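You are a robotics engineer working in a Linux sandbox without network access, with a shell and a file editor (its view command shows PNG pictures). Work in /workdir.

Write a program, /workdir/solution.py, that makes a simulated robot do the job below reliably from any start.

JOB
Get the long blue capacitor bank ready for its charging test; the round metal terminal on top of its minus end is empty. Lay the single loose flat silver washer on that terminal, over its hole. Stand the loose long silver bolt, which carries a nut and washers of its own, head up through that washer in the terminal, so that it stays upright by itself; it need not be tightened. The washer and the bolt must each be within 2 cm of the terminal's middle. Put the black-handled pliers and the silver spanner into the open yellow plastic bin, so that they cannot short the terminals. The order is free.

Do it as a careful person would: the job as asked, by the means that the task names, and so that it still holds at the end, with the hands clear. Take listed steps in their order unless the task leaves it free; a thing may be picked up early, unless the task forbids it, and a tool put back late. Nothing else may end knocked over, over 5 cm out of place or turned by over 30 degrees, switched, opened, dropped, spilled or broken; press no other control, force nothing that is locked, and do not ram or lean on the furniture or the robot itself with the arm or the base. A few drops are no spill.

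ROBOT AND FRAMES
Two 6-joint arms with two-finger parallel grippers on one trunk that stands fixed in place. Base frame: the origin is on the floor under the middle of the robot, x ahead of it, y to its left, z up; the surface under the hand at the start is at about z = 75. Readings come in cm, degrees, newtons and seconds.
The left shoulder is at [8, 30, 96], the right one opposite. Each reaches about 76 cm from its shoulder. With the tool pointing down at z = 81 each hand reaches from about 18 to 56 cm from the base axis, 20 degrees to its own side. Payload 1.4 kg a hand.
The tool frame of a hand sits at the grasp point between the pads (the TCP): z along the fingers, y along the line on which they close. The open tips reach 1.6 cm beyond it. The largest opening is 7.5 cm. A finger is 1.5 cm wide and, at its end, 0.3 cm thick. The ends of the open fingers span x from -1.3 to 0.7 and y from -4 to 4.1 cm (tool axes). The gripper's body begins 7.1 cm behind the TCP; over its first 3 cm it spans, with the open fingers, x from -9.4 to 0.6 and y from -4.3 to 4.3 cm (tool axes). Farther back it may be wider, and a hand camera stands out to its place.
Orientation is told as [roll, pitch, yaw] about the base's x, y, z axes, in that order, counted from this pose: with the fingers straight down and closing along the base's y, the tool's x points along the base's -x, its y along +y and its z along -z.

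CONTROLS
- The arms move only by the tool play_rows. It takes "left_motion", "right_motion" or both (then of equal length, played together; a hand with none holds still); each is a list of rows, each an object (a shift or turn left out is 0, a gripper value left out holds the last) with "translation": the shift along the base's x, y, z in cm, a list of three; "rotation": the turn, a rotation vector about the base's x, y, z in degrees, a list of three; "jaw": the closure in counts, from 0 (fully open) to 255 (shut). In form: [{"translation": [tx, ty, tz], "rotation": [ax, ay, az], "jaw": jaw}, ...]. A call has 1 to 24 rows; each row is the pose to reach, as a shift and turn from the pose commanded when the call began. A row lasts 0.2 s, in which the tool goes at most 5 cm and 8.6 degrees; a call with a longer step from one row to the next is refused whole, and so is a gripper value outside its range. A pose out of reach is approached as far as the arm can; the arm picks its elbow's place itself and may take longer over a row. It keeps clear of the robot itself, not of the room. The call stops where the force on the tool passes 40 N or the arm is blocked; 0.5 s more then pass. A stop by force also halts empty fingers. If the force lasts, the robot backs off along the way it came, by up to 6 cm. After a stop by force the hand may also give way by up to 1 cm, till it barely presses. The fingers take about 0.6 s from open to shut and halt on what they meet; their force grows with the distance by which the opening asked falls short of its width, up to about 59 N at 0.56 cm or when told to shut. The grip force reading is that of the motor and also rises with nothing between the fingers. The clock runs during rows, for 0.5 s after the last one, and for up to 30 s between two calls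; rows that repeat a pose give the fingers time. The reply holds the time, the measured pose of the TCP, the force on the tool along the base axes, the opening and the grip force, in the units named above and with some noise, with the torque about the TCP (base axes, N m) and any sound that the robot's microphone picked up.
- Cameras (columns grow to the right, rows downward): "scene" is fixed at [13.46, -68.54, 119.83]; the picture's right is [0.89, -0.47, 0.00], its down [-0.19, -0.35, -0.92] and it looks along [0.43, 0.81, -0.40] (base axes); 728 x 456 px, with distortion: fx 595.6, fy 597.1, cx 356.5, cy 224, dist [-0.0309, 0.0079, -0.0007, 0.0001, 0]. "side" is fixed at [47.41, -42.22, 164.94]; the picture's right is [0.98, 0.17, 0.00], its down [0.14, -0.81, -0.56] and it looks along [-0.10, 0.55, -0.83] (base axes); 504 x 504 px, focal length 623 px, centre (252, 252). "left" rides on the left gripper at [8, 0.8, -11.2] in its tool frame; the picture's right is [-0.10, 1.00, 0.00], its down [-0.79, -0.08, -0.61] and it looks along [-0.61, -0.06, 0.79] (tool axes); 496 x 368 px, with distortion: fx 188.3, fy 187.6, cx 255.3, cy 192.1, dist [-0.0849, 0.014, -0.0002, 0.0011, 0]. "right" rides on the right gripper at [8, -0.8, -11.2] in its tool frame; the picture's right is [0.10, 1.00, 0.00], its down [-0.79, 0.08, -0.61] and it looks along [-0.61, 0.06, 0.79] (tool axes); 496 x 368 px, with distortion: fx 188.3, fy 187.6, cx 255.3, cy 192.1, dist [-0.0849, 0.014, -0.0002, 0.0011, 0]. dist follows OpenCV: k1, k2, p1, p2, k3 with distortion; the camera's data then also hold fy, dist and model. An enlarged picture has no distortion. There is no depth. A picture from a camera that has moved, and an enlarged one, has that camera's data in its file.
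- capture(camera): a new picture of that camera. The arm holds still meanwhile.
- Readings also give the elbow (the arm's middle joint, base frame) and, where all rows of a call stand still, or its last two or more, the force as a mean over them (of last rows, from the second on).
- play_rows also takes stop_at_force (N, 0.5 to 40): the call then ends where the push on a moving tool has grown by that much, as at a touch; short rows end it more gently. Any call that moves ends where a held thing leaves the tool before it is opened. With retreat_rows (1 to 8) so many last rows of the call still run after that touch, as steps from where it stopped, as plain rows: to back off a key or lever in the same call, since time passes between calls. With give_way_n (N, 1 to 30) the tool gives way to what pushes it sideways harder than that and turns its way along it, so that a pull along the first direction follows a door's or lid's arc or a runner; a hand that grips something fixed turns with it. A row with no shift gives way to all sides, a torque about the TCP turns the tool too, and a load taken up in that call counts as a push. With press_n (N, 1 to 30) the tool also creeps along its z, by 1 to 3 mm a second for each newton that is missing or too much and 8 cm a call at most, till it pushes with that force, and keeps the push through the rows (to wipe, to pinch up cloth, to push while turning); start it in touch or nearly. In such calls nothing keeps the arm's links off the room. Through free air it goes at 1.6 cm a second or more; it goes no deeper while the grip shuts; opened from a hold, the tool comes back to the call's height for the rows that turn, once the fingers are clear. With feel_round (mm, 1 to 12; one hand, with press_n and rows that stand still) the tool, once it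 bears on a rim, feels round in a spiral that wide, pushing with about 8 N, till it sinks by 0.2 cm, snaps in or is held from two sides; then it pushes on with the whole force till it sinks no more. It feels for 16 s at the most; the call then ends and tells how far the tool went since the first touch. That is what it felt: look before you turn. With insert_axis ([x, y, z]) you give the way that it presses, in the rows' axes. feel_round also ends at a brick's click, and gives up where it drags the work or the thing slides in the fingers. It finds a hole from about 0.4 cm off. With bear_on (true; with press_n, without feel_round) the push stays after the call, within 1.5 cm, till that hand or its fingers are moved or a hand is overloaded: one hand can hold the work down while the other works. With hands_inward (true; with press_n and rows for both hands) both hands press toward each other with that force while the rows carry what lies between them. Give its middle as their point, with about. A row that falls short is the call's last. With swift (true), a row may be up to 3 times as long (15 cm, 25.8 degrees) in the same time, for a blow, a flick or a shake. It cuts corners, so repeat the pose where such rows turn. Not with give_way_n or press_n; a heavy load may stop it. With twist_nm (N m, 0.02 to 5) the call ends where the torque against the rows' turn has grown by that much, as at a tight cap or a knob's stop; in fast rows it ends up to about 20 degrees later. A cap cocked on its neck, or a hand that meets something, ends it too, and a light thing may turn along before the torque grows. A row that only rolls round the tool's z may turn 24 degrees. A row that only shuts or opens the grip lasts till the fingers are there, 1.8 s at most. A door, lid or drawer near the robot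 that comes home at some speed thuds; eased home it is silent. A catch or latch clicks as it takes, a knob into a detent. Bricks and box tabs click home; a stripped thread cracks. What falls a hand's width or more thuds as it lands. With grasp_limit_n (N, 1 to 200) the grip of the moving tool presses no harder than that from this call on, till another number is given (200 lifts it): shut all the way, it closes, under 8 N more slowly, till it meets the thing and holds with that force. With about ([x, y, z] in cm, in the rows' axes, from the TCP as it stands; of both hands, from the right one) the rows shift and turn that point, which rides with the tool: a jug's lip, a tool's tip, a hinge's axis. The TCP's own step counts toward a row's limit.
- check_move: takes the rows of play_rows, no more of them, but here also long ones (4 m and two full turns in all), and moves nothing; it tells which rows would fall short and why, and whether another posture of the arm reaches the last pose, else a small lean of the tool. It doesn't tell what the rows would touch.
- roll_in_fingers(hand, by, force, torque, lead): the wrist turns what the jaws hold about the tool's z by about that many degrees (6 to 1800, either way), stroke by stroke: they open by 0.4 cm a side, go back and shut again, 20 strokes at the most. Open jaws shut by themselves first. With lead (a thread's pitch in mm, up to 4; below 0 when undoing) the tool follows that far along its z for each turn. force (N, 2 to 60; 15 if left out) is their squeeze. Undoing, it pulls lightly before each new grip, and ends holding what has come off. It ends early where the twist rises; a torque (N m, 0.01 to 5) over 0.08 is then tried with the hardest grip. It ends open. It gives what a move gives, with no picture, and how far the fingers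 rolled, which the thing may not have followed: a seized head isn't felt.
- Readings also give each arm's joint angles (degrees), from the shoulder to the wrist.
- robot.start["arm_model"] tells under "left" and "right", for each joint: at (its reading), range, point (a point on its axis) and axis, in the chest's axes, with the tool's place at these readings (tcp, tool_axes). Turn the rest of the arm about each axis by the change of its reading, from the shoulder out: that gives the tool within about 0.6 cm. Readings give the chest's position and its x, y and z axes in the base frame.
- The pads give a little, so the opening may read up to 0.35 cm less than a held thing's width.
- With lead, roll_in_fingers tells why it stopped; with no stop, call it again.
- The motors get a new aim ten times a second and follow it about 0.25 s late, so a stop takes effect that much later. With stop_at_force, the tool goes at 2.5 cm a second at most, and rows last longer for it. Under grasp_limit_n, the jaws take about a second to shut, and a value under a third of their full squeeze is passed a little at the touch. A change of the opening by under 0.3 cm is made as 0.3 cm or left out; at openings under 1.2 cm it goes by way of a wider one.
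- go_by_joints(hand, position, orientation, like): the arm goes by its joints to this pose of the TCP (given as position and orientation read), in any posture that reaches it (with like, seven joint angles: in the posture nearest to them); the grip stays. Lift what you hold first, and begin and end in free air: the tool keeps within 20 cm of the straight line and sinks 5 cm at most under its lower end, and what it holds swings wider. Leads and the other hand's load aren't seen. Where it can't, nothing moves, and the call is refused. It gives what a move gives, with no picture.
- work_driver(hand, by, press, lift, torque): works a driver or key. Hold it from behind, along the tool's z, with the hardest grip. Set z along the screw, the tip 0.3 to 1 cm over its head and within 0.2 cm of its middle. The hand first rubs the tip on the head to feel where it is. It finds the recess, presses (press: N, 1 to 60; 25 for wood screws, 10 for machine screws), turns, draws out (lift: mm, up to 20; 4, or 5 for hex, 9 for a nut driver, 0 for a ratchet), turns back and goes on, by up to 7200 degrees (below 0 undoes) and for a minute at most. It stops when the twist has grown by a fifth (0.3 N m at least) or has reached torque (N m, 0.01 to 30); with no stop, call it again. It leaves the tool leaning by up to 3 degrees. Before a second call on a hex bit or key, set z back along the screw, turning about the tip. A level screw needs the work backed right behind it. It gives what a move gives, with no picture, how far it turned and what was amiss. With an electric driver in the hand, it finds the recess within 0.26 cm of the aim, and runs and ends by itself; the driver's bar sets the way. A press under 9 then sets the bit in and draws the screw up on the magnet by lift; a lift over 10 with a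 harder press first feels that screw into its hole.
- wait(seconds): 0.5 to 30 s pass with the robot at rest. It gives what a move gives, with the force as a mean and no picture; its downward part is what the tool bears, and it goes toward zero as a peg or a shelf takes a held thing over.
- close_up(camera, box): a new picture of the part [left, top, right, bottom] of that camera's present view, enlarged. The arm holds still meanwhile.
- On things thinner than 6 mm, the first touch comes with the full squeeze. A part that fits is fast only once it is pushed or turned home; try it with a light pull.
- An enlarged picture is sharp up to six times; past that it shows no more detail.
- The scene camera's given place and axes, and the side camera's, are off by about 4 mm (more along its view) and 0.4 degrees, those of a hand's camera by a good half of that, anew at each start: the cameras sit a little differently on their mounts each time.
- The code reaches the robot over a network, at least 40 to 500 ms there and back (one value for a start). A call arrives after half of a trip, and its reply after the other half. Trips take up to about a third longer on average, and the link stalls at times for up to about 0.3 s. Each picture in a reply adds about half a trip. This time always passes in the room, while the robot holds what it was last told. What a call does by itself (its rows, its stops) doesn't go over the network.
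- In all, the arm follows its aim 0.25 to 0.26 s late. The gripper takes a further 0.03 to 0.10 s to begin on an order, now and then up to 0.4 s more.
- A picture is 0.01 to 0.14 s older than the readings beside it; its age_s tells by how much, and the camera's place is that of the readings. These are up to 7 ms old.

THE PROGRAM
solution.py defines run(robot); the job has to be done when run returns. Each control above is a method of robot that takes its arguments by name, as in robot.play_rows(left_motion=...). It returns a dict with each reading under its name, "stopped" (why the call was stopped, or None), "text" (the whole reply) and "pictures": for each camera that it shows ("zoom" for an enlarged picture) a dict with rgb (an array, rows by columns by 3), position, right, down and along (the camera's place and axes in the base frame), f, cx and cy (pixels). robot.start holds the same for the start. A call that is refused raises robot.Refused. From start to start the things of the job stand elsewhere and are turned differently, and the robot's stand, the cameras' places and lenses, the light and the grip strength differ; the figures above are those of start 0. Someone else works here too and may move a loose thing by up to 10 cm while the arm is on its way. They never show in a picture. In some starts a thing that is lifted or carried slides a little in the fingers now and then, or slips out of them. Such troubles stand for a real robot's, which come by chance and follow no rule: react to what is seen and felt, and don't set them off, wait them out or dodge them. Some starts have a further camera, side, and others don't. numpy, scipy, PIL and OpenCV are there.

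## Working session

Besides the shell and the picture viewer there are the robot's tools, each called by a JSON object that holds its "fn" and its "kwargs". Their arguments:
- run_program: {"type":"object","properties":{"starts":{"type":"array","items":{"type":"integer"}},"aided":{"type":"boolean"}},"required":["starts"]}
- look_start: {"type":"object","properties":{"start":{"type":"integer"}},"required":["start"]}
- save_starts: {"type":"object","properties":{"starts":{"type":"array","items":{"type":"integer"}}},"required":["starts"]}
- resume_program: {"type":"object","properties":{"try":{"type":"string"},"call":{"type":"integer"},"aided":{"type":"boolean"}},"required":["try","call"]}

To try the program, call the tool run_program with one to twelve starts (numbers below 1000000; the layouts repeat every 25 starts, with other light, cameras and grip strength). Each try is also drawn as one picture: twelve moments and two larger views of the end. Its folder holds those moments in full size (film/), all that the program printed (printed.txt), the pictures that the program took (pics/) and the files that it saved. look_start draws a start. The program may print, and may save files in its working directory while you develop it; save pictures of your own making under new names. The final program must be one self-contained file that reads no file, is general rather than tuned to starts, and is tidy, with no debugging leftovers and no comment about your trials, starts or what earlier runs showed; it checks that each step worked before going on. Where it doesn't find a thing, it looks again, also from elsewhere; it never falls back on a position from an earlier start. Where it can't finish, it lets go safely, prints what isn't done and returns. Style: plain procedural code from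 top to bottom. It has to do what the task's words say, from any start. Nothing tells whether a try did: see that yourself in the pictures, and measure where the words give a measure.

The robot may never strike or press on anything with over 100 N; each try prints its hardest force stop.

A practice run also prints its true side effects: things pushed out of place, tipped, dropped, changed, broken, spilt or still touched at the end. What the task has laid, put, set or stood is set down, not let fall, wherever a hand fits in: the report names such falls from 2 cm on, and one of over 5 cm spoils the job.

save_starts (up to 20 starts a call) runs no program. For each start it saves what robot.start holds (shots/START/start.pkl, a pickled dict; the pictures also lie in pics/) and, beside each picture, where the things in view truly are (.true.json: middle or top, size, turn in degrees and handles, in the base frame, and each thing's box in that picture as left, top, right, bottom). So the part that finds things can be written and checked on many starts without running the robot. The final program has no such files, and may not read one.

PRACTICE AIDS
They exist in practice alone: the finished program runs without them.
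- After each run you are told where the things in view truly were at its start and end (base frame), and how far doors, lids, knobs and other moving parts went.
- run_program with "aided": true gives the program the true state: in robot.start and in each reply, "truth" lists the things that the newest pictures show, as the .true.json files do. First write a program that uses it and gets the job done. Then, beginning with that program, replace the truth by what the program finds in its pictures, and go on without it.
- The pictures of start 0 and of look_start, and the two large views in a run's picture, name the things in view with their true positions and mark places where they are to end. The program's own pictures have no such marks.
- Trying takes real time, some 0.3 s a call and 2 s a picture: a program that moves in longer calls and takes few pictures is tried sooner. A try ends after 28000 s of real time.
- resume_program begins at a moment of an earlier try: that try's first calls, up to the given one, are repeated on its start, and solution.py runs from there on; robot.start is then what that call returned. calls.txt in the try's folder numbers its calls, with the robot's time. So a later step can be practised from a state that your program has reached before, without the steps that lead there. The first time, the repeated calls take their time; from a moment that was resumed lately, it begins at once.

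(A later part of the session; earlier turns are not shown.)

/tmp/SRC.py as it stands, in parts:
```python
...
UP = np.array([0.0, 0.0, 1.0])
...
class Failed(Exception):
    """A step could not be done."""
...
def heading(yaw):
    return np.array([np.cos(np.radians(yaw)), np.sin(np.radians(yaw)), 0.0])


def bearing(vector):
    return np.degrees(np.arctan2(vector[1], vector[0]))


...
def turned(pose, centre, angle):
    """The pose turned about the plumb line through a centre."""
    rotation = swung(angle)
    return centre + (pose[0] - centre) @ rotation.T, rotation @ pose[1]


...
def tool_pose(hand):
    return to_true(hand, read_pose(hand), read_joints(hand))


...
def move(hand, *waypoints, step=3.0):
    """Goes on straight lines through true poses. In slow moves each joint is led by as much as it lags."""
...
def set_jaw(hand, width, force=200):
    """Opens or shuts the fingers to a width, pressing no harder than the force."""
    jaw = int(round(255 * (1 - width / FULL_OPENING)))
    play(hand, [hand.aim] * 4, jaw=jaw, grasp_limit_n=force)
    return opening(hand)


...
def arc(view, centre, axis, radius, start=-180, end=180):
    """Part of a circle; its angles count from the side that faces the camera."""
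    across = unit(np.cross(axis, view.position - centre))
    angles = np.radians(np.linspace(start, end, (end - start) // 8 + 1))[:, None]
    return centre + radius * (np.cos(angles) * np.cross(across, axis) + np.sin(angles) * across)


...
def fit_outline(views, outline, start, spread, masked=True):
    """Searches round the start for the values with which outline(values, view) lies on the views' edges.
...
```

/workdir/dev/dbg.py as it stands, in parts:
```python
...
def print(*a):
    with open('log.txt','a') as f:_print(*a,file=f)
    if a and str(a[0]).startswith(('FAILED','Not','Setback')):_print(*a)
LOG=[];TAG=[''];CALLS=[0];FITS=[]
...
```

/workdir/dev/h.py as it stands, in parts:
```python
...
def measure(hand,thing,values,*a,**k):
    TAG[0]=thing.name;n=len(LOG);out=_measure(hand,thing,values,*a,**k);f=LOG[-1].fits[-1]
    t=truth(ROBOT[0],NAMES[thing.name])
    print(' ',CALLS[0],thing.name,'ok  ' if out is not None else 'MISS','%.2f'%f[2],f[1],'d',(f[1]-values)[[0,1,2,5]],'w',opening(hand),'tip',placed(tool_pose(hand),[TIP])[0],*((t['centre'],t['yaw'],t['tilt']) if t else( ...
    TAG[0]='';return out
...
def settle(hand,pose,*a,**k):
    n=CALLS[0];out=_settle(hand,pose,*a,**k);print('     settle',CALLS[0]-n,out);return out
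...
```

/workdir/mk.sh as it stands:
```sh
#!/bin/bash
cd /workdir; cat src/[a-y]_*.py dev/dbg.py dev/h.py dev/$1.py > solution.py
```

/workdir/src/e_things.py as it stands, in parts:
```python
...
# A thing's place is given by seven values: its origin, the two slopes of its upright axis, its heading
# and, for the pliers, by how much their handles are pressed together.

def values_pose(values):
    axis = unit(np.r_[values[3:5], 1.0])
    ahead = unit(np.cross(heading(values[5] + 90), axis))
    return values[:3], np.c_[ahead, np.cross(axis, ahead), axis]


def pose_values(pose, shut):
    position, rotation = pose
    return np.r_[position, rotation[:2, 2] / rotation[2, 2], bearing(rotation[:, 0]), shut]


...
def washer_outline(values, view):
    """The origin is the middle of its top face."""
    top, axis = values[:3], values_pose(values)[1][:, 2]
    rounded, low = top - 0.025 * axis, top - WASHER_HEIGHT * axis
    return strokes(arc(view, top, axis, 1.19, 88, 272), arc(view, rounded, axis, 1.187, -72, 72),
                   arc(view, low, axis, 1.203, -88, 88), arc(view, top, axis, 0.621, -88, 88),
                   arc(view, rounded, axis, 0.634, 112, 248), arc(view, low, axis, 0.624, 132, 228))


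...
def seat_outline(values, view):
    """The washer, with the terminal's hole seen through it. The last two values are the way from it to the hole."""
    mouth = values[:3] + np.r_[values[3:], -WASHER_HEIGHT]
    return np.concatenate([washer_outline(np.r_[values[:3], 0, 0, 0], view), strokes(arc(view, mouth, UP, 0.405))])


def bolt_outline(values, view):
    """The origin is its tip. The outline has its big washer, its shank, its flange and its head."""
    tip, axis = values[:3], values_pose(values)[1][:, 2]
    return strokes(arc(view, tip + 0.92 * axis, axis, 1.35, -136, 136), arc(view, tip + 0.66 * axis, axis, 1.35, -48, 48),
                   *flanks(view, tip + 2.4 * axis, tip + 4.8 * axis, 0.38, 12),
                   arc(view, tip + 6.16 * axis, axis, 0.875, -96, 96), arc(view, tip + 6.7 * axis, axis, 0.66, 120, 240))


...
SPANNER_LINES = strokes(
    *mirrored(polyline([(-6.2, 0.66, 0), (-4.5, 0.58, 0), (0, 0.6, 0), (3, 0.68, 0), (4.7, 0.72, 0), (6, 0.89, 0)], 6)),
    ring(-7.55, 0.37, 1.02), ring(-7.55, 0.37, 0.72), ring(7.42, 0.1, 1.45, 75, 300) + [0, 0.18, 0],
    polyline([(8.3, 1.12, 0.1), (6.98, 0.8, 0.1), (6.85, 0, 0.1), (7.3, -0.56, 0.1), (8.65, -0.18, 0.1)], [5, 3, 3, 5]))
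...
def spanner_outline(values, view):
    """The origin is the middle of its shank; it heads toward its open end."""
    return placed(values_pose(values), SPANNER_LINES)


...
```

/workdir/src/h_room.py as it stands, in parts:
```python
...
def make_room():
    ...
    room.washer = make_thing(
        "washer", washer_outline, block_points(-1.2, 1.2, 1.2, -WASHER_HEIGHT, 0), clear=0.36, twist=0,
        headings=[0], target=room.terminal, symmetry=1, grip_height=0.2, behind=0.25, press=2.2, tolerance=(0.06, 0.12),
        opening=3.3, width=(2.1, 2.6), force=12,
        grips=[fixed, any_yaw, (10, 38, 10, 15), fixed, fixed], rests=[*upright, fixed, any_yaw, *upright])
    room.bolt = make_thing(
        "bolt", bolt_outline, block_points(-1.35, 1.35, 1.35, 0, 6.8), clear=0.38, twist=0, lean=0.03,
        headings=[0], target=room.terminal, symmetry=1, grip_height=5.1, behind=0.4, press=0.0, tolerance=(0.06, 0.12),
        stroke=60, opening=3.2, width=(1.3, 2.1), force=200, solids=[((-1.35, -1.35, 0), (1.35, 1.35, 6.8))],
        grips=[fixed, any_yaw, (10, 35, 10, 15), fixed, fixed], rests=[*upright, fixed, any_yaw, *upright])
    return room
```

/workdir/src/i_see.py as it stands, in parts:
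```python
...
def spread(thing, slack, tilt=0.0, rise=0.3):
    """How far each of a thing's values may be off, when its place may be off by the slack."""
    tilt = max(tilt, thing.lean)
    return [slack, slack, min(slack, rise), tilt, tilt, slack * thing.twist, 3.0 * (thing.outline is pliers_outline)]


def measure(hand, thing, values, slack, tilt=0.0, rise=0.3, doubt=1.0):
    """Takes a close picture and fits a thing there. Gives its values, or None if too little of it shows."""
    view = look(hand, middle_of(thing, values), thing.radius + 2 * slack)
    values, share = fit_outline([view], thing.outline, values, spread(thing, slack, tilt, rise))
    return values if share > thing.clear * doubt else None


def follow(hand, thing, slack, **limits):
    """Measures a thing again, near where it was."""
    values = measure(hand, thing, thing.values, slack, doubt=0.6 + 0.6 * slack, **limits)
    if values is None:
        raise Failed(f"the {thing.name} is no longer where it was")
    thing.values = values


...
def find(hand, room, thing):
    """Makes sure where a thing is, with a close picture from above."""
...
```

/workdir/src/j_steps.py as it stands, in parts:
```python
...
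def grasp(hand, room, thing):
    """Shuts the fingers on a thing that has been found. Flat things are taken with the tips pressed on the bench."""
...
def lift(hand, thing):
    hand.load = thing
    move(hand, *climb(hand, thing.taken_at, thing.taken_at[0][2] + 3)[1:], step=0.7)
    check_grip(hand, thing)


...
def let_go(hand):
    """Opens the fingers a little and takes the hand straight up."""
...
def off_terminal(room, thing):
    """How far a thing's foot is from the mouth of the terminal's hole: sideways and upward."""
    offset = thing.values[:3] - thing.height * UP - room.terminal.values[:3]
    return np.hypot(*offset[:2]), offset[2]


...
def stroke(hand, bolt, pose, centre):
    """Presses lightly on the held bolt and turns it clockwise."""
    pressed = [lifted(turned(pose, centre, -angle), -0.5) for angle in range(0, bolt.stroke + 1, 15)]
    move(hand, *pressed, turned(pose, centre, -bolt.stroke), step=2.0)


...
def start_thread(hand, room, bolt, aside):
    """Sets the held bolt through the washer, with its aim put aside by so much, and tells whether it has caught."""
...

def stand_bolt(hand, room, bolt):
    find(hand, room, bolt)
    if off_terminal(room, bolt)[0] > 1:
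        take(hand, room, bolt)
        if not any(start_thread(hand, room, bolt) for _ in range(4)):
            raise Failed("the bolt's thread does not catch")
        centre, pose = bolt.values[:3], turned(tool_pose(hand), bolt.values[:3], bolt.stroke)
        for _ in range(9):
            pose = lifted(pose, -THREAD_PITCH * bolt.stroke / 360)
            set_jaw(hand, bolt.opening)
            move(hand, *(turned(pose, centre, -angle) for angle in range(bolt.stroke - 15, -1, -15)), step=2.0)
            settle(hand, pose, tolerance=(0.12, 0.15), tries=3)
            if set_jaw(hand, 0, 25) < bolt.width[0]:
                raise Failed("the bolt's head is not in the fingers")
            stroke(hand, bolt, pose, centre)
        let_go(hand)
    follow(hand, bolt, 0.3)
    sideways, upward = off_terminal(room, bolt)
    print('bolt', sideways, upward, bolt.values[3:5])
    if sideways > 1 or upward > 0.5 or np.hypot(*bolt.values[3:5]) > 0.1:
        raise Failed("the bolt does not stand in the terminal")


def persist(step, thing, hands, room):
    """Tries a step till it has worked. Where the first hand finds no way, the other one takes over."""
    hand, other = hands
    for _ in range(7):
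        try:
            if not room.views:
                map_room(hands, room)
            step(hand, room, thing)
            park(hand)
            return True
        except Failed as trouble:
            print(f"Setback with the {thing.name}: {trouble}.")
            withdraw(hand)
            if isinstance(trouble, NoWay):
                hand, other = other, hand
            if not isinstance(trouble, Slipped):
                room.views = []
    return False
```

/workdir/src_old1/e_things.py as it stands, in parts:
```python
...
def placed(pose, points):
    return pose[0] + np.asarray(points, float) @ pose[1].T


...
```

```bash
cd /workdir && grep -v -E "plan|settle" runs/030_start6/log.txt | sed -n '7,$p' | grep -v "bolt ok" | cut -c1-170
```

```text
  256 washer ok   0.58 [ 42.02   7.7   91.51   0.01  -0.01 -20.13   0.  ] d [ 0.02  0.03 -0.01  0.  ] w 2.25 tip [42.    7.7  91.35] [41.7, 7.6, 91.5] -110.0 0
  258 terminal ok   0.68 [41.08  8.53 89.33  0.    0.    0.    0.  ] d [ 0.25  0.12 -0.08  0.  ] w 2.25 tip [42.    7.7  91.35] [38.5, 24.9, 82.1] -82.0 0
  268 seat 0.53 [41.01  8.56 89.41  0.13 -0.12] [40.7, 8.4, 89.4]
  274 seat 0.50 [41.19  8.42 89.34  0.   -0.03] [40.9, 8.4, 89.4]
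  278 seat 0.51 [41.04  8.39 89.45 -0.01 -0.03] [40.9, 8.4, 89.4]
checkpoint washer call 280
checkpoint lifted call 311
  317 seat 0.56 [41.18  8.49 89.36 -0.03  0.01] [40.9, 8.4, 89.4]
TRY (0, 0) tip-hole [ 0.27 -0.04  0.41] [[40.9, 8.3, 92.7], 1, [40.9, 8.4, 89.4]]
   -> True [ 0.2  -0.08  0.5 ] [[40.9, 8.3, 92.7], 0, [40.9, 8.4, 89.4]]
   out [ 0.23 -0.04  3.48]
  348 seat 0.53 [41.08  8.26 89.37 -0.02  0.05] [40.9, 8.3, 89.4]
TRY (0.1, 0) tip-hole [0.25 0.11 0.49] [[40.9, 8.3, 92.7], 1, [40.9, 8.3, 89.4]]
   -> True [0.19 0.08 0.49] [[40.9, 8.3, 92.7], 0, [40.9, 8.3, 89.4]]
   out [0.15 0.07 3.25]
  380 seat 0.55 [41.07  8.25 89.41 -0.03  0.02] [40.9, 8.3, 89.4]
TRY (-0.1, 0) tip-hole [-0.07  0.11  0.38] [[41.1, 8.1, 92.7], 1, [41.0, 8.3, 89.4]]
   -> False [-0.2  -0.17  1.15] [[41.1, 8.1, 93.7], 1, [40.9, 8.2, 89.4]]
  399 seat 0.56 [41.12  8.22 89.31 -0.07  0.07] [40.9, 8.2, 89.4]
TRY (0, 0.1) tip-hole [ 0.29 -0.    0.59] [[40.9, 8.2, 92.7], 1, [40.9, 8.2, 89.4]]
   -> True [ 0.18 -0.13  0.35] [[40.8, 8.3, 92.7], 0, [40.9, 8.2, 89.4]]
   out [ 0.4  -0.07  3.22]
  431 seat 0.53 [40.92  8.07 89.4   0.03  0.1 ] [40.8, 8.2, 89.4]
TRY (0, -0.1) tip-hole [ 0.23 -0.05  0.34] [[40.7, 8.2, 92.7], 0, [40.7, 8.3, 89.4]]
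   -> True [ 0.22 -0.01  0.18] [[40.7, 8.2, 92.6], 0, [40.7, 8.3, 89.4]]
   out [ 0.11 -0.33  3.26]
  462 seat 0.62 [40.95  8.25 89.39 -0.05 -0.05] [40.7, 8.3, 89.4]
TRY (0.2, 0) tip-hole [0.28 0.1  0.43] [[40.6, 8.2, 92.7], 2, [40.7, 8.3, 89.4]]
   -> True [ 0.23 -0.14  0.13] [[40.6, 8.2, 92.7], 0, [40.7, 8.2, 89.4]]
   out [ 0.47 -0.25  3.2 ]
  494 seat 0.60 [40.92  8.21 89.34 -0.09 -0.05] [40.7, 8.2, 89.4]
TRY (-0.2, 0) tip-hole [-0.2   0.04  0.51] [[40.9, 7.9, 92.9], 1, [40.7, 8.2, 89.4]]
   -> False [-0.19  0.18  1.81] [[41.0, 8.0, 94.3], 2, [40.7, 8.2, 89.4]]
  512 seat 0.56 [40.94  8.2  89.38 -0.09 -0.06] [40.7, 8.2, 89.4]
TRY (0, 0.2) tip-hole [0.24 0.07 0.35] [[40.7, 8.2, 92.7], 0, [40.8, 8.2, 89.4]]
   -> True [0.27 0.04 0.2 ] [[40.6, 8.2, 92.6], 0, [40.7, 8.2, 89.4]]
```

```bash
cd /workdir && python3 - <<'E'
def sub(f,a,b):
    s=open(f).read();assert s.count(a)==1,(f,a,s.count(a));open(f,'w').write(s.replace(a,b))
sub('src/e_things.py','''arc(view, top, axis, 1.19, 88, 272), arc(view, rounded, axis, 1.187, -72, 72),
                   arc(view, low, axis, 1.203, -88, 88), arc(view, top, axis, 0.621, -88, 88),
                   arc(view, rounded, axis, 0.634, 112, 248), arc(view, low, axis, 0.624, 132, 228))''','''arc(view, top, axis, 1.174, 88, 272), arc(view, rounded, axis, 1.171, -72, 72),
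                   arc(view, low, axis, 1.187, -88, 88), arc(view, top, axis, 0.613, -88, 88),
                   arc(view, rounded, axis, 0.626, 112, 248), arc(view, low, axis, 0.616, 132, 228))''')
sub('src/e_things.py','arc(view, mouth, UP, 0.405)','arc(view, mouth, UP, 0.4)')
sub('src/e_things.py','axis, 1.35, -136, 136), arc(view, tip + 0.66 * axis, axis, 1.35, -48, 48)','axis, 1.36, -136, 136), arc(view, tip + 0.66 * axis, axis, 1.36, -48, 48)')
sub('src/e_things.py','axis, 0.875, -96, 96)','axis, 0.88, -96, 96)')
sub('src/e_things.py','''    return placed(values_pose(values), SPANNER_LINES)''','''    face = 1 - 2 * values[6]
    return placed(values_pose(values), SPANNER_LINES * [1, face, face])''')
sub('src/e_things.py','''# and, for the pliers, by how much their handles are pressed together.''','''# and its state: by how much the pliers' handles are pressed together, or 1 for a spanner on its back.''')
sub('src/e_things.py','''def pose_values(pose, shut):
    position, rotation = pose
    return np.r_[position, rotation[:2, 2] / rotation[2, 2], bearing(rotation[:, 0]), shut]''','''def pose_values(pose, state):
    position, rotation = pose
    return np.r_[position, rotation[:2, 2] / rotation[2, 2], bearing(rotation[:, 0]), state]''')
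sub('src/i_see.py','''    values, share = fit_outline([view], thing.outline, values, spread(thing, slack, tilt, rise))
''','''    starts = [np.r_[values[:6], face] for face in (0, 1)] if thing.outline is spanner_outline else [values]
    fits = [fit_outline([view], thing.outline, start, spread(thing, slack, tilt, rise)) for start in starts]
    values, share = max(fits, key=lambda fit: fit[1])
''')
s=open('src/j_steps.py').read()
i=s.index('def stand_bolt(');j=s.index('def persist(')
s=s[:i]+'''def screw_in(hand, bolt):
    """Turns the bolt on by a turn and a half, stroke by stroke."""
    centre = bolt.values[:3]
    pose = turned(tool_pose(hand), centre, bolt.stroke)
    while bolt.turned < 540:
        set_jaw(hand, bolt.opening)
        move(hand, *(turned(pose, centre, -angle) for angle in range(bolt.stroke - 15, -1, -15)), step=2.0)
        settle(hand, pose, tolerance=(0.12, 0.15), tries=3)
        if set_jaw(hand, 0, 25) < bolt.width[0]:
            raise Failed("the bolt's head is not in the fingers")
        stroke(hand, bolt, pose, centre)
        bolt.turned += bolt.stroke


def stand_bolt(hand, room, bolt):
    find(hand, room, bolt)
    grasp(hand, room, bolt)
    if off_terminal(room, bolt)[0] > 1 or not thread_holds(hand, bolt):
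        lift(hand, bolt)
        bolt.turned = 0
        if not any(start_thread(hand, room, bolt, aside) for aside in ((0, 0), (0.2, 0), (-0.2, 0), (0, 0.2), (0, -0.2))):
            raise Failed("the bolt's thread does not catch")
    screw_in(hand, bolt)
    let_go(hand)
    follow(hand, bolt, 0.3)
    sideways, upward = off_terminal(room, bolt)
    if sideways > 1.2 or upward > 0.8 or np.hypot(*bolt.values[3:5]) > 0.1:
        raise Failed("the bolt does not stand in the terminal")


'''+s[j:]
open('src/j_steps.py','w').write(s)
sub('src/h_room.py','stroke=60, opening','stroke=60, turned=0, opening')
sub('dev/h.py','f=LOG[-1].fits[-1]\n    t=truth','f=max(LOG[-1].fits,key=lambda f:f[2])\n    t=truth')
s=open('dev/h.py').read()
s+='''_holds=thread_holds
def thread_holds(hand,bolt):
    T=ROOM[0].terminal.values[:3];r=tool_pose(hand)[1];F=np.c_[heading(bearing(r[:,0])),heading(bearing(r[:,1])),UP];a=(bolt.values[:3]-T)@F
    out=_holds(hand,bolt);print('HOLDS',out,a,(bolt.values[:3]-T)@F);return out
ROOM=[None];_room=make_room
def make_room():ROOM[0]=_room();return ROOM[0]
'''
open('dev/h.py','w').write(s)
E
./mk.sh g1
```

```text
(no output)
```

{"fn": "run_program", "kwargs": {"starts": [3,1,4,5,7,8], "aided": true}}

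```text
start 3: the program ran to its end; ended at 706 s after 425 calls; force stops 0; side effects: none; picture: runs/031_start3/film.png
truly, at the start (base frame, cm): washer middle [58.0, 10.0, 75.1], turned -90.0 degrees; supercapacitor bank middle [48.5, 34.9, 82.1], turned -82.0 degrees; minus terminal bolt middle [39.0, 25.0, 78.4], turned -90.0 degrees; pliers middle [43.8, 10.1, 75.6], turned 81.0 degrees; parts bin middle [58.0, -12.0, 81.2], turned -90.0 degrees; spanner middle [38.2, -10.0, 75.4], turned 83.0 degrees; minus terminal nut middle [39.0, 25.0, 76.5], turned to 90.0 degrees (shut 0.0, open 12470.0); minus terminal washer middle [39.0, 25.0, 75.8], slid to -0.02 (shut 0.0, open 4.3); marker pen middle [52.0, -34.0, 75.9], turned 7.0 degrees; pen middle [50.0, -41.0, 75.5], turned -6.0 degrees; plus terminal washer middle [46.3, 50.6, 89.4], slid to -0.0 (shut 0.0, open 2.7); plus spring washer middle [46.3, 50.6, 89.6], slid to 0.03 (shut 0.0, open 2.8); plus terminal nut middle [46.3, 50.6, 90.0], turned to 90.0 degrees (shut 0.0, open 7862.0); plus terminal bolt middle [46.3, 50.6, 91.1], turned -82.0 degrees; adapter minus wire middle [58.0, 36.6, 75.2]; pliers handle middle [41.7, 10.3, 75.6], turned to 5.0 degrees (shut 0.0, open 34.0)
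truly, at the end (base frame, cm): washer middle [50.8, 18.4, 89.4], turned -108.0 degrees; supercapacitor bank middle [48.5, 34.9, 82.1], turned -82.0 degrees; minus terminal bolt middle [50.9, 18.3, 92.5], turned 39.0 degrees; pliers middle [57.4, -12.0, 76.5], turned 2.0 degrees; parts bin middle [58.0, -12.0, 81.2], turned -90.0 degrees; spanner middle [57.7, -13.9, 75.8], turned -2.0 degrees; plus terminal bolt middle [46.3, 50.6, 91.1], turned -82.0 degrees; plus terminal nut middle [46.3, 50.6, 90.0], turned to 90.0 degrees (shut 0.0, open 7862.0); minus terminal nut middle [50.9, 18.3, 90.6], turned to 90.0 degrees (shut 0.0, open 12470.0); minus spring washer middle [50.9, 18.3, 90.1], slid to 0.03 (shut 0.0, open 4.4); plus terminal washer middle [46.3, 50.6, 89.4], slid to -0.0 (shut 0.0, open 2.7); minus terminal washer middle [50.9, 18.3, 89.9], slid to -0.02 (shut 0.0, open 4.3); pen middle [50.0, -41.0, 75.5], turned -6.0 degrees; marker pen middle [52.0, -34.0, 75.9], turned 7.0 degrees; adapter minus wire middle [58.0, 36.6, 75.2]; adapter plus wire middle [56.4, 44.0, 75.4]
truly, parts that move: minus terminal nut turns from 0 (shut) to 12470 (open) degrees: 90 at the start, 90 to 90 on the way, 90 at the end; minus terminal washer slides from 0 (shut) to 43 (open) mm: -0.2 at the start, -0.2 to -0.2 on the way, -0.2 at the end; plus terminal washer slides from 0 (shut) to 27 (open) mm: -0 at the start, -0 to -0 on the way, -0 at the end; plus spring washer slides from 0 (shut) to 28 (open) mm: 0.3 at the start, 0.3 to 0.3 on the way, 0.3 at the end; plus terminal nut turns from 0 (shut) to 7862 (open) degrees: 90 at the start, 90 to 90 on the way, 90 at the end; pliers handle turns from 0 (shut) to 34 (open) degrees: 5 at the start, -0 to 5 on the way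, 0 at the end; black alligator clip lever turns from 0 (shut) to 38 (open) degrees: -0 at the start, -0 to -0 on the way, -0 at the end; multimeter range dial turns from 0 (shut) to 180 (open) degrees: 54 at the start, 54 to 54 on the way, 54 at the end
Setback with the washer: the washer is not in the fingers.

start 1: the program ran to its end; ended at 633 s after 384 calls; force stops 0; side effects: none; picture: runs/031_start1/film.png
truly, at the start (base frame, cm): washer middle [48.0, 5.0, 75.1], turned -90.0 degrees; supercapacitor bank middle [38.5, 29.9, 82.1], turned -82.0 degrees; minus terminal bolt middle [29.0, 20.0, 78.4], turned -90.0 degrees; pliers middle [33.8, 5.1, 75.6], turned 81.0 degrees; parts bin middle [48.0, -17.0, 81.2], turned -90.0 degrees; spanner middle [28.6, -18.1, 75.4], turned 84.0 degrees; marker pen middle [42.0, -39.0, 75.9], turned 7.0 degrees; minus terminal nut middle [29.0, 20.0, 76.5], turned to 90.0 degrees (shut 0.0, open 12470.0); minus terminal washer middle [29.0, 20.0, 75.8], slid to -0.02 (shut 0.0, open 4.3); plus terminal washer middle [36.3, 45.6, 89.4], slid to -0.0 (shut 0.0, open 2.7); plus spring washer middle [36.3, 45.6, 89.6], slid to 0.03 (shut 0.0, open 2.8); plus terminal nut middle [36.3, 45.6, 90.0], turned to 90.0 degrees (shut 0.0, open 7862.0); plus terminal bolt middle [36.3, 45.6, 91.1], turned -82.0 degrees; glass fuse middle [52.0, -28.5, 75.3], turned -65.0 degrees; pen middle [40.0, -46.0, 75.5], turned -6.0 degrees; ceramic fuse middle [56.0, -29.7, 75.3], turned -105.0 degrees
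truly, at the end (base frame, cm): washer middle [40.9, 13.3, 89.4], turned -113.0 degrees; supercapacitor bank middle [38.5, 29.9, 82.1], turned -82.0 degrees; minus terminal bolt middle [40.8, 13.3, 92.5], turned 99.0 degrees; pliers middle [48.5, -17.1, 76.6], turned 0.0 degrees; parts bin middle [48.0, -16.8, 81.2], turned -90.0 degrees; spanner middle [48.2, -18.6, 75.8], turned 0.0 degrees; plus terminal bolt middle [36.3, 45.6, 91.1], turned -82.0 degrees; plus terminal nut middle [36.3, 45.6, 90.0], turned to 90.0 degrees (shut 0.0, open 7862.0); plus terminal washer middle [36.3, 45.6, 89.4], slid to -0.0 (shut 0.0, open 2.7); minus terminal nut middle [40.8, 13.3, 90.6], turned to 90.0 degrees (shut 0.0, open 12470.0); minus spring washer middle [40.8, 13.3, 90.1], slid to 0.03 (shut 0.0, open 4.4); minus terminal washer middle [40.8, 13.3, 89.9], slid to -0.02 (shut 0.0, open 4.3); marker pen middle [42.0, -39.0, 75.9], turned 7.0 degrees; pen middle [40.0, -46.0, 75.5], turned -6.0 degrees; adapter plus wire middle [46.4, 39.0, 75.4]; adapter minus wire middle [48.0, 31.6, 75.2]
truly, parts that move: minus terminal nut turns from 0 (shut) to 12470 (open) degrees: 90 at the start, 90 to 90 on the way, 90 at the end; minus terminal washer slides from 0 (shut) to 43 (open) mm: -0.2 at the start, -0.2 to -0.2 on the way, -0.2 at the end; plus terminal washer slides from 0 (shut) to 27 (open) mm: -0 at the start, -0 to -0 on the way, -0 at the end; plus spring washer slides from 0 (shut) to 28 (open) mm: 0.3 at the start, 0.3 to 0.3 on the way, 0.3 at the end; plus terminal nut turns from 0 (shut) to 7862 (open) degrees: 90 at the start, 90 to 90 on the way, 90 at the end; pliers handle turns from 0 (shut) to 34 (open) degrees: 5 at the start, -0 to 5 on the way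, 0 at the end; black alligator clip lever turns from 0 (shut) to 38 (open) degrees: -0 at the start, -0 to -0 on the way, -0 at the end; multimeter range dial turns from 0 (shut) to 180 (open) degrees: 54 at the start, 54 to 54 on the way, 54 at the end
Setback with the bolt: the left arm stopped: stopped in row 5 (left hand): the held thing left the tool; the commanded pose is now the measured one.

start 4: the program crashed; ended at 1290 s after 850 calls; force stops 0; side effects: spanner on the floor; spanner was dropped, not set down; spanner was let fall 72 cm into its place; picture: runs/031_start4/film.png
truly, at the start (base frame, cm): washer middle [53.0, 0.0, 75.1], turned -90.0 degrees; supercapacitor bank middle [43.5, 24.9, 82.1], turned -82.0 degrees; minus terminal bolt middle [34.0, 15.0, 78.4], turned -90.0 degrees; pliers middle [38.8, 0.1, 75.6], turned 81.0 degrees; parts bin middle [53.0, -22.0, 81.2], turned -90.0 degrees; spanner middle [34.3, -20.0, 75.4], turned 75.0 degrees; plus terminal washer middle [41.3, 40.6, 89.4], slid to -0.0 (shut 0.0, open 2.7); plus terminal nut middle [41.3, 40.6, 90.0], turned to 90.0 degrees (shut 0.0, open 7862.0); plus terminal bolt middle [41.3, 40.6, 91.1], turned -82.0 degrees; minus terminal nut middle [34.0, 15.0, 76.5], turned to 90.0 degrees (shut 0.0, open 12470.0); marker pen middle [47.0, -44.0, 75.9], turned 7.0 degrees; minus terminal washer middle [34.0, 15.0, 75.8], slid to -0.02 (shut 0.0, open 4.3); glass fuse middle [57.0, -33.5, 75.3], turned -65.0 degrees; pen middle [45.0, -51.0, 75.5], turned -6.0 degrees; adapter plus wire middle [51.4, 34.0, 75.4]; ceramic fuse middle [61.0, -34.7, 75.3], turned -105.0 degrees
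truly, at the end (base frame, cm): washer middle [53.0, 0.0, 75.1], turned -90.0 degrees; supercapacitor bank middle [43.5, 24.9, 82.1], turned -82.0 degrees; minus terminal bolt middle [34.0, 15.0, 78.4], turned -90.0 degrees; pliers middle [38.8, 0.1, 75.6], turned 81.0 degrees; parts bin middle [53.0, -22.0, 81.2], turned -90.0 degrees; spanner middle [22.3, -16.5, 0.4], turned -91.0 degrees; plus terminal bolt middle [41.3, 40.6, 91.1], turned -82.0 degrees; plus terminal nut middle [41.3, 40.6, 90.0], turned to 90.0 degrees (shut 0.0, open 7862.0); plus spring washer middle [41.3, 40.6, 89.6], slid to 0.03 (shut 0.0, open 2.8); plus terminal washer middle [41.3, 40.6, 89.4], slid to -0.0 (shut 0.0, open 2.7); minus terminal nut middle [34.0, 15.0, 76.5], turned to 90.0 degrees (shut 0.0, open 12470.0); minus terminal washer middle [34.0, 15.0, 75.8], slid to -0.02 (shut 0.0, open 4.3); red banana plug middle [60.4, 15.1, 78.3], turned -97.0 degrees; black banana plug middle [60.1, 13.2, 78.3], turned -97.0 degrees; black meter lead middle [56.6, 22.2, 76.2]; red meter lead middle [56.8, 24.3, 76.4]
truly, parts that move: plus terminal washer slides from 0 (shut) to 27 (open) mm: -0 at the start, -0 to -0 on the way, -0 at the end; plus terminal nut turns from 0 (shut) to 7862 (open) degrees: 90 at the start, 90 to 90 on the way, 90 at the end; minus terminal nut turns from 0 (shut) to 12470 (open) degrees: 90 at the start, 90 to 90 on the way, 90 at the end; minus terminal washer slides from 0 (shut) to 43 (open) mm: -0.2 at the start, -0.2 to -0.2 on the way, -0.2 at the end; black alligator clip lever turns from 0 (shut) to 38 (open) degrees: -0 at the start, -0 to -0 on the way, -0 at the end; fan rotor turns from 0 (shut) to 360 (open) degrees: -0 at the start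, -0 to -0 on the way, -0 at the end; pliers handle turns from 0 (shut) to 34 (open) degrees: 5 at the start, 5 to 5 on the way, 5 at the end; plus spring washer slides from 0 (shut) to 28 (open) mm: 0.3 at the start, 0.3 to 0.3 on the way, 0.3 at the end
Setback with the spanner: the right arm stopped: stopped in row 4 (right hand): the held thing left the tool; the commanded pose is now the measured one.
Setback with the spanner: the right arm stopped: stopped in row 7 (right hand): the held thing left the tool; the commanded pose is now the measured one.
Setback with the spanner: the spanner is no longer where it was.
Setback with the spanner: the spanner is no longer where it was.
Setback with the spanner: the right camera does not find the spanner.
Setback with the spanner: there is no room to take the spanner.
Traceback (most recent call last):
  File "solution.py", line 1351, in run
    try:go(robot)
        ~~^^^^^^^
  File "solution.py", line 1403, in go
    persist(stow,tool,(R,L),room);ck(tool.name,hands,room)
    ~~~~~~~^^^^^^^^^^^^^^^^^^^^^^
  File "solution.py", line 1289, in persist
    map_room(hands, room)
    ~~~~~~~~^^^^^^^^^^^^^
  File "solution.py", line 1068, in map_room
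    views = [view for hand in hands for view in survey(hand, 2 * (room.bank.values is not None))]
                                                ~~~~~~^^^^^^^^^^^^^^^^^^^^^^^^^^^^^^^^^^^^^^^^^^
  File "solution.py", line 1368, in survey
    TAG[0]='survey';out=_survey(hand,rise);TAG[0]='';return out
                        ~~~~~~~^^^^^^^^^^^
  File "solution.py", line 501, in survey
    views.append(look(hand))
                 ~~~~^^^^^^
  File "solution.py", line 1311, in look
    v=_look(hand,target,radius);v.tag=tag or TAG[0];v.target=target;v.fits=[];v.call=CALLS[0];v.truth=TRUTH[0];LOG.append(v);return v
  File "solution.py", line 368, in look
    return hand_view(hand, hand.robot.capture(camera=hand.name)["pictures"][hand.name])
                           ~~~~~~~~~~~~~~~~~~^^^^^^^^^^^^^^^^^^
  File "solution.py", line 1325, in g
    if CALLS[0]>CAP[0]:raise RuntimeError('call cap')
                       ^^^^^^^^^^^^^^^^^^^^^^^^^^^^^^
RuntimeError: call cap

start 5: the program ran to its end; ended at 833 s after 453 calls; force stops 0; side effects: none; picture: runs/031_start5/film.png
truly, at the start (base frame, cm): washer middle [48.0, 10.0, 75.1], turned -90.0 degrees; supercapacitor bank middle [38.5, 34.9, 82.1], turned -82.0 degrees; minus terminal bolt middle [29.0, 25.0, 78.4], turned -90.0 degrees; pliers middle [33.8, 10.1, 75.6], turned 81.0 degrees; parts bin middle [48.0, -12.0, 81.2], turned -90.0 degrees; spanner middle [30.0, -14.0, 75.4], turned -85.0 degrees; minus terminal nut middle [29.0, 25.0, 76.5], turned to 90.0 degrees (shut 0.0, open 12470.0); marker pen middle [42.0, -34.0, 75.9], turned 7.0 degrees; minus terminal washer middle [29.0, 25.0, 75.8], slid to -0.02 (shut 0.0, open 4.3); pen middle [40.0, -41.0, 75.5], turned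 -6.0 degrees; glass fuse middle [52.0, -23.5, 75.3], turned -65.0 degrees; plus terminal washer middle [36.3, 50.6, 89.4], slid to -0.0 (shut 0.0, open 2.7); plus spring washer middle [36.3, 50.6, 89.6], slid to 0.03 (shut 0.0, open 2.8); plus terminal nut middle [36.3, 50.6, 90.0], turned to 90.0 degrees (shut 0.0, open 7862.0); ceramic fuse middle [56.0, -24.7, 75.3], turned -105.0 degrees; plus terminal bolt middle [36.3, 50.6, 91.1], turned -82.0 degrees
truly, at the end (base frame, cm): washer middle [40.9, 18.3, 89.4], turned -90.0 degrees; supercapacitor bank middle [38.5, 34.9, 82.1], turned -82.0 degrees; minus terminal bolt middle [40.9, 18.3, 92.5], turned 113.0 degrees; pliers middle [47.8, -11.8, 76.3], turned 3.0 degrees; parts bin middle [48.0, -11.9, 81.2], turned -90.0 degrees; spanner middle [47.9, -14.2, 75.8], turned 176.0 degrees; minus terminal nut middle [40.9, 18.3, 90.6], turned to 90.0 degrees (shut 0.0, open 12470.0); minus spring washer middle [40.9, 18.3, 90.1], slid to 0.03 (shut 0.0, open 4.4); minus terminal washer middle [40.9, 18.3, 89.9], slid to -0.02 (shut 0.0, open 4.3); plus terminal bolt middle [36.3, 50.6, 91.1], turned -82.0 degrees; plus terminal nut middle [36.3, 50.6, 90.0], turned to 90.0 degrees (shut 0.0, open 7862.0); plus terminal washer middle [36.3, 50.6, 89.4], slid to -0.0 (shut 0.0, open 2.7); marker pen middle [42.0, -34.0, 75.9], turned 7.0 degrees; pen middle [40.0, -41.0, 75.5], turned -6.0 degrees; adapter minus wire middle [48.0, 36.6, 75.2]; adapter plus wire middle [46.4, 44.0, 75.4]
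truly, parts that move: minus terminal nut turns from 0 (shut) to 12470 (open) degrees: 90 at the start, 90 to 90 on the way, 90 at the end; minus terminal washer slides from 0 (shut) to 43 (open) mm: -0.2 at the start, -0.2 to -0.2 on the way, -0.2 at the end; plus terminal washer slides from 0 (shut) to 27 (open) mm: -0 at the start, -0 to -0 on the way, -0 at the end; plus spring washer slides from 0 (shut) to 28 (open) mm: 0.3 at the start, 0.3 to 0.3 on the way, 0.3 at the end; plus terminal nut turns from 0 (shut) to 7862 (open) degrees: 90 at the start, 90 to 90 on the way, 90 at the end; pliers handle turns from 0 (shut) to 34 (open) degrees: 5 at the start, -0 to 5 on the way, 0.1 at the end; black alligator clip lever turns from 0 (shut) to 38 (open) degrees: -0 at the start, -0 to -0 on the way, -0 at the end; multimeter range dial turns from 0 (shut) to 180 (open) degrees: 54 at the start, 54 to 54 on the way, 54 at the end
Setback with the spanner: the spanner is no longer where it was.

start 7: the program crashed; ended at 1168 s after 850 calls; force stops 0; side effects: none; picture: runs/031_start7/film.png
truly, at the start (base frame, cm): washer middle [53.0, 0.0, 75.1], turned -90.0 degrees; supercapacitor bank middle [43.5, 24.9, 82.1], turned -82.0 degrees; minus terminal bolt middle [34.0, 15.0, 78.4], turned -90.0 degrees; pliers middle [38.8, 0.1, 75.6], turned 81.0 degrees; parts bin middle [56.2, -19.5, 81.2], turned -90.0 degrees; spanner middle [37.9, -20.6, 75.4], turned -88.0 degrees; plus terminal washer middle [41.3, 40.6, 89.4], slid to -0.0 (shut 0.0, open 2.7); plus terminal nut middle [41.3, 40.6, 90.0], turned to 90.0 degrees (shut 0.0, open 7862.0); plus terminal bolt middle [41.3, 40.6, 91.1], turned -82.0 degrees; minus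 terminal nut middle [34.0, 15.0, 76.5], turned to 90.0 degrees (shut 0.0, open 12470.0); marker pen middle [47.0, -44.0, 75.9], turned 7.0 degrees; minus terminal washer middle [34.0, 15.0, 75.8], slid to -0.02 (shut 0.0, open 4.3); glass fuse middle [57.0, -33.5, 75.3], turned -65.0 degrees; adapter plus wire middle [51.4, 34.0, 75.4]; pen middle [45.0, -51.0, 75.5], turned -6.0 degrees; ceramic fuse middle [61.0, -34.7, 75.3], turned -105.0 degrees
truly, at the end (base frame, cm): washer middle [43.9, 9.2, 89.2], turned 174.0 degrees; supercapacitor bank middle [43.5, 24.9, 82.1], turned -82.0 degrees; minus terminal bolt middle [34.0, 15.0, 78.4], turned -90.0 degrees; pliers middle [55.9, -19.5, 76.4], turned 1.0 degrees; parts bin middle [56.2, -19.5, 81.2], turned -90.0 degrees; spanner middle [56.5, -20.8, 75.8], turned -179.0 degrees; minus terminal nut middle [34.0, 15.0, 76.5], turned to 90.0 degrees (shut 0.0, open 12470.0); minus terminal washer middle [34.0, 15.0, 75.8], slid to -0.02 (shut 0.0, open 4.3); marker pen middle [47.0, -44.0, 75.9], turned 7.0 degrees; black alligator clip lever middle [45.2, -6.0, 75.6], turned to -0.0 degrees (shut 0.0, open 38.0); black alligator clip middle [45.9, -5.7, 75.6], turned 138.0 degrees; pen middle [45.0, -51.0, 75.5], turned -6.0 degrees; plus terminal bolt middle [41.3, 40.6, 91.1], turned -82.0 degrees; plus terminal nut middle [41.3, 40.6, 90.0], turned to 90.0 degrees (shut 0.0, open 7862.0); plus terminal washer middle [41.3, 40.6, 89.4], slid to -0.0 (shut 0.0, open 2.7); glass fuse middle [57.0, -33.5, 75.3], turned -65.0 degrees
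truly, parts that move: plus terminal washer slides from 0 (shut) to 27 (open) mm: -0 at the start, -0 to -0 on the way, -0 at the end; plus terminal nut turns from 0 (shut) to 7862 (open) degrees: 90 at the start, 90 to 90 on the way, 90 at the end; minus terminal nut turns from 0 (shut) to 12470 (open) degrees: 90 at the start, 90 to 90 on the way, 90 at the end; minus terminal washer slides from 0 (shut) to 43 (open) mm: -0.2 at the start, -0.2 to -0.2 on the way, -0.2 at the end; black alligator clip lever turns from 0 (shut) to 38 (open) degrees: -0 at the start, -0 to -0 on the way, -0 at the end; fan rotor turns from 0 (shut) to 360 (open) degrees: -0 at the start, -0 to -0 on the way, -0 at the end; pliers handle turns from 0 (shut) to 34 (open) degrees: 5 at the start, -0 to 5 on the way, -0 at the end; plus spring washer slides from 0 (shut) to 28 (open) mm: 0.3 at the start, 0.3 to 0.3 on the way, 0.3 at the end
Setback with the spanner: the spanner is no longer where it was.
Setback with the washer: the left arm stopped: stopped in row 6 (left hand): the held thing left the tool; the commanded pose is now the measured one.
Setback with the washer: the left camera does not find the washer.
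Setback with the washer: the right camera does not find the washer.
Traceback (most recent call last):
  File "solution.py", line 1351, in run
    try:go(robot)
        ~~^^^^^^^
  File "solution.py", line 1404, in go
    if persist(lay_washer,room.washer,(L,R),room):
       ~~~~~~~^^^^^^^^^^^^^^^^^^^^^^^^^^^^^^^^^^^
  File "solution.py", line 1290, in persist
    step(hand, room, thing)
    ~~~~^^^^^^^^^^^^^^^^^^^
  File "solution.py", line 1201, in lay_washer
    find(hand, room, washer)
    ~~~~^^^^^^^^^^^^^^^^^^^^
  File "solution.py", line 1024, in find
    for guess in guesses(hand, room, thing):
                 ~~~~~~~^^^^^^^^^^^^^^^^^^^
  File "solution.py", line 1016, in guesses
    travel(hand, vantage(hand, room, spot, swing))
    ~~~~~~^^^^^^^^^^^^^^^^^^^^^^^^^^^^^^^^^^^^^^^^
  File "solution.py", line 290, in travel
    move(hand, *up[1:], *across, *down, step=step)
    ~~~~^^^^^^^^^^^^^^^^^^^^^^^^^^^^^^^^^^^^^^^^^^
  File "solution.py", line 276, in move
    play(hand, rows + poses[-1:])
    ~~~~^^^^^^^^^^^^^^^^^^^^^^^^^
  File "solution.py", line 253, in play
    hand.reading = hand.robot.play_rows(**{hand.name + "_motion": rows}, **options)
                   ~~~~~~~~~~~~~~~~~~~~^^^^^^^^^^^^^^^^^^^^^^^^^^^^^^^^^^^^^^^^^^^^
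  File "solution.py", line 1325, in g
    if CALLS[0]>CAP[0]:raise RuntimeError('call cap')
                       ^^^^^^^^^^^^^^^^^^^^^^^^^^^^^^
RuntimeError: call cap

start 8: the program crashed; ended at 1202 s after 850 calls; force stops 0; side effects: none; picture: runs/031_start8/film.png
truly, at the start (base frame, cm): washer middle [53.0, 5.0, 75.1], turned -90.0 degrees; supercapacitor bank middle [43.5, 29.9, 82.1], turned -82.0 degrees; minus terminal bolt middle [34.0, 20.0, 78.4], turned -90.0 degrees; pliers middle [33.7, 6.5, 75.6], turned 90.0 degrees; parts bin middle [54.3, -13.2, 81.2], turned 89.0 degrees; spanner middle [35.6, -13.2, 75.4], turned 94.0 degrees; minus terminal nut middle [34.0, 20.0, 76.5], turned to 90.0 degrees (shut 0.0, open 12470.0); minus terminal washer middle [34.0, 20.0, 75.8], slid to -0.02 (shut 0.0, open 4.3); marker pen middle [47.0, -39.0, 75.9], turned 7.0 degrees; plus terminal washer middle [41.3, 45.6, 89.4], slid to -0.0 (shut 0.0, open 2.7); plus spring washer middle [41.3, 45.6, 89.6], slid to 0.03 (shut 0.0, open 2.8); plus terminal nut middle [41.3, 45.6, 90.0], turned to 90.0 degrees (shut 0.0, open 7862.0); plus terminal bolt middle [41.3, 45.6, 91.1], turned -82.0 degrees; pen middle [45.0, -46.0, 75.5], turned -6.0 degrees; glass fuse middle [57.0, -28.5, 75.3], turned -65.0 degrees; ceramic fuse middle [61.0, -29.7, 75.3], turned -105.0 degrees
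truly, at the end (base frame, cm): washer middle [53.0, 5.0, 75.1], turned -90.0 degrees; supercapacitor bank middle [43.5, 29.9, 82.1], turned -82.0 degrees; minus terminal bolt middle [34.0, 20.0, 78.4], turned -90.0 degrees; pliers middle [33.7, 6.5, 75.6], turned 90.0 degrees; parts bin middle [54.3, -13.2, 81.3], turned 89.0 degrees; spanner middle [54.2, -11.0, 75.8], turned 1.0 degrees; plus terminal bolt middle [41.3, 45.6, 91.1], turned -82.0 degrees; plus terminal nut middle [41.3, 45.6, 90.0], turned to 90.0 degrees (shut 0.0, open 7862.0); plus terminal washer middle [41.3, 45.6, 89.4], slid to -0.0 (shut 0.0, open 2.7); minus terminal nut middle [34.0, 20.0, 76.5], turned to 90.0 degrees (shut 0.0, open 12470.0); minus terminal washer middle [34.0, 20.0, 75.8], slid to -0.02 (shut 0.0, open 4.3); adapter plus wire middle [51.4, 39.0, 75.4]; unmarked bare wire end middle [48.9, 20.4, 75.1], turned -90.0 degrees; adapter minus wire middle [53.0, 31.6, 75.2]; pliers handle middle [31.6, 6.4, 75.6], turned to 4.6 degrees (shut 0.0, open 34.0); adapter plus wire middle [50.5, 47.3, 75.5]
truly, parts that move: minus terminal nut turns from 0 (shut) to 12470 (open) degrees: 90 at the start, 90 to 90 on the way, 90 at the end; minus terminal washer slides from 0 (shut) to 43 (open) mm: -0.2 at the start, -0.2 to -0.2 on the way, -0.2 at the end; plus terminal washer slides from 0 (shut) to 27 (open) mm: -0 at the start, -0 to -0 on the way, -0 at the end; plus spring washer slides from 0 (shut) to 28 (open) mm: 0.3 at the start, 0.3 to 0.3 on the way, 0.3 at the end; plus terminal nut turns from 0 (shut) to 7862 (open) degrees: 90 at the start, 90 to 90 on the way, 90 at the end; pliers handle turns from 0 (shut) to 34 (open) degrees: 4.6 at the start, 4.6 to 4.6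 on the way, 4.6 at the end; black alligator clip lever turns from 0 (shut) to 38 (open) degrees: -0 at the start, -0 to -0 on the way, -0 at the end; minus spring washer slides from 0 (shut) to 44 (open) mm: 0.3 at the start, 0.3 to 0.3 on the way, 0.3 at the end
Setback with the spanner: the right camera does not find the spanner.
Setback with the spanner: there is no room to take the spanner.
Setback with the spanner: the right camera does not find the spanner.
Setback with the spanner: there is no room to take the spanner.
Traceback (most recent call last):
  File "solution.py", line 1351, in run
    try:go(robot)
        ~~^^^^^^^
  File "solution.py", line 1403, in go
    persist(stow,tool,(R,L),room);ck(tool.name,hands,room)
    ~~~~~~~^^^^^^^^^^^^^^^^^^^^^^
  File "solution.py", line 1290, in persist
    step(hand, room, thing)
    ~~~~^^^^^^^^^^^^^^^^^^^
  File "solution.py", line 1170, in stow
    find(hand, room, tool)
    ~~~~^^^^^^^^^^^^^^^^^^
  File "solution.py", line 1027, in find
    values = measure(hand, thing, guess, 0.5)
  File "solution.py", line 1357, in measure
    TAG[0]=thing.name;n=len(LOG);out=_measure(hand,thing,values,*a,**k);f=max(LOG[-1].fits,key=lambda f:f[2])
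                                     ~~~~~~~~^^^^^^^^^^^^^^^^^^^^^^^^^^
  File "solution.py", line 988, in measure
    view = look(hand, middle_of(thing, values), thing.radius + 2 * slack)
  File "solution.py", line 1311, in look
    v=_look(hand,target,radius);v.tag=tag or TAG[0];v.target=target;v.fits=[];v.call=CALLS[0];v.truth=TRUTH[0];LOG.append(v);return v
  File "solution.py", line 366, in look
    come_to_rest(hand)
    ~~~~~~~~~~~~^^^^^^
  File "solution.py", line 296, in come_to_rest
    hand.reading = hand.robot.wait(seconds=0.5)
                   ~~~~~~~~~~~~~~~^^^^^^^^^^^^^
  File "solution.py", line 1325, in g
    if CALLS[0]>CAP[0]:raise RuntimeError('call cap')
                       ^^^^^^^^^^^^^^^^^^^^^^^^^^^^^^
RuntimeError: call cap
```

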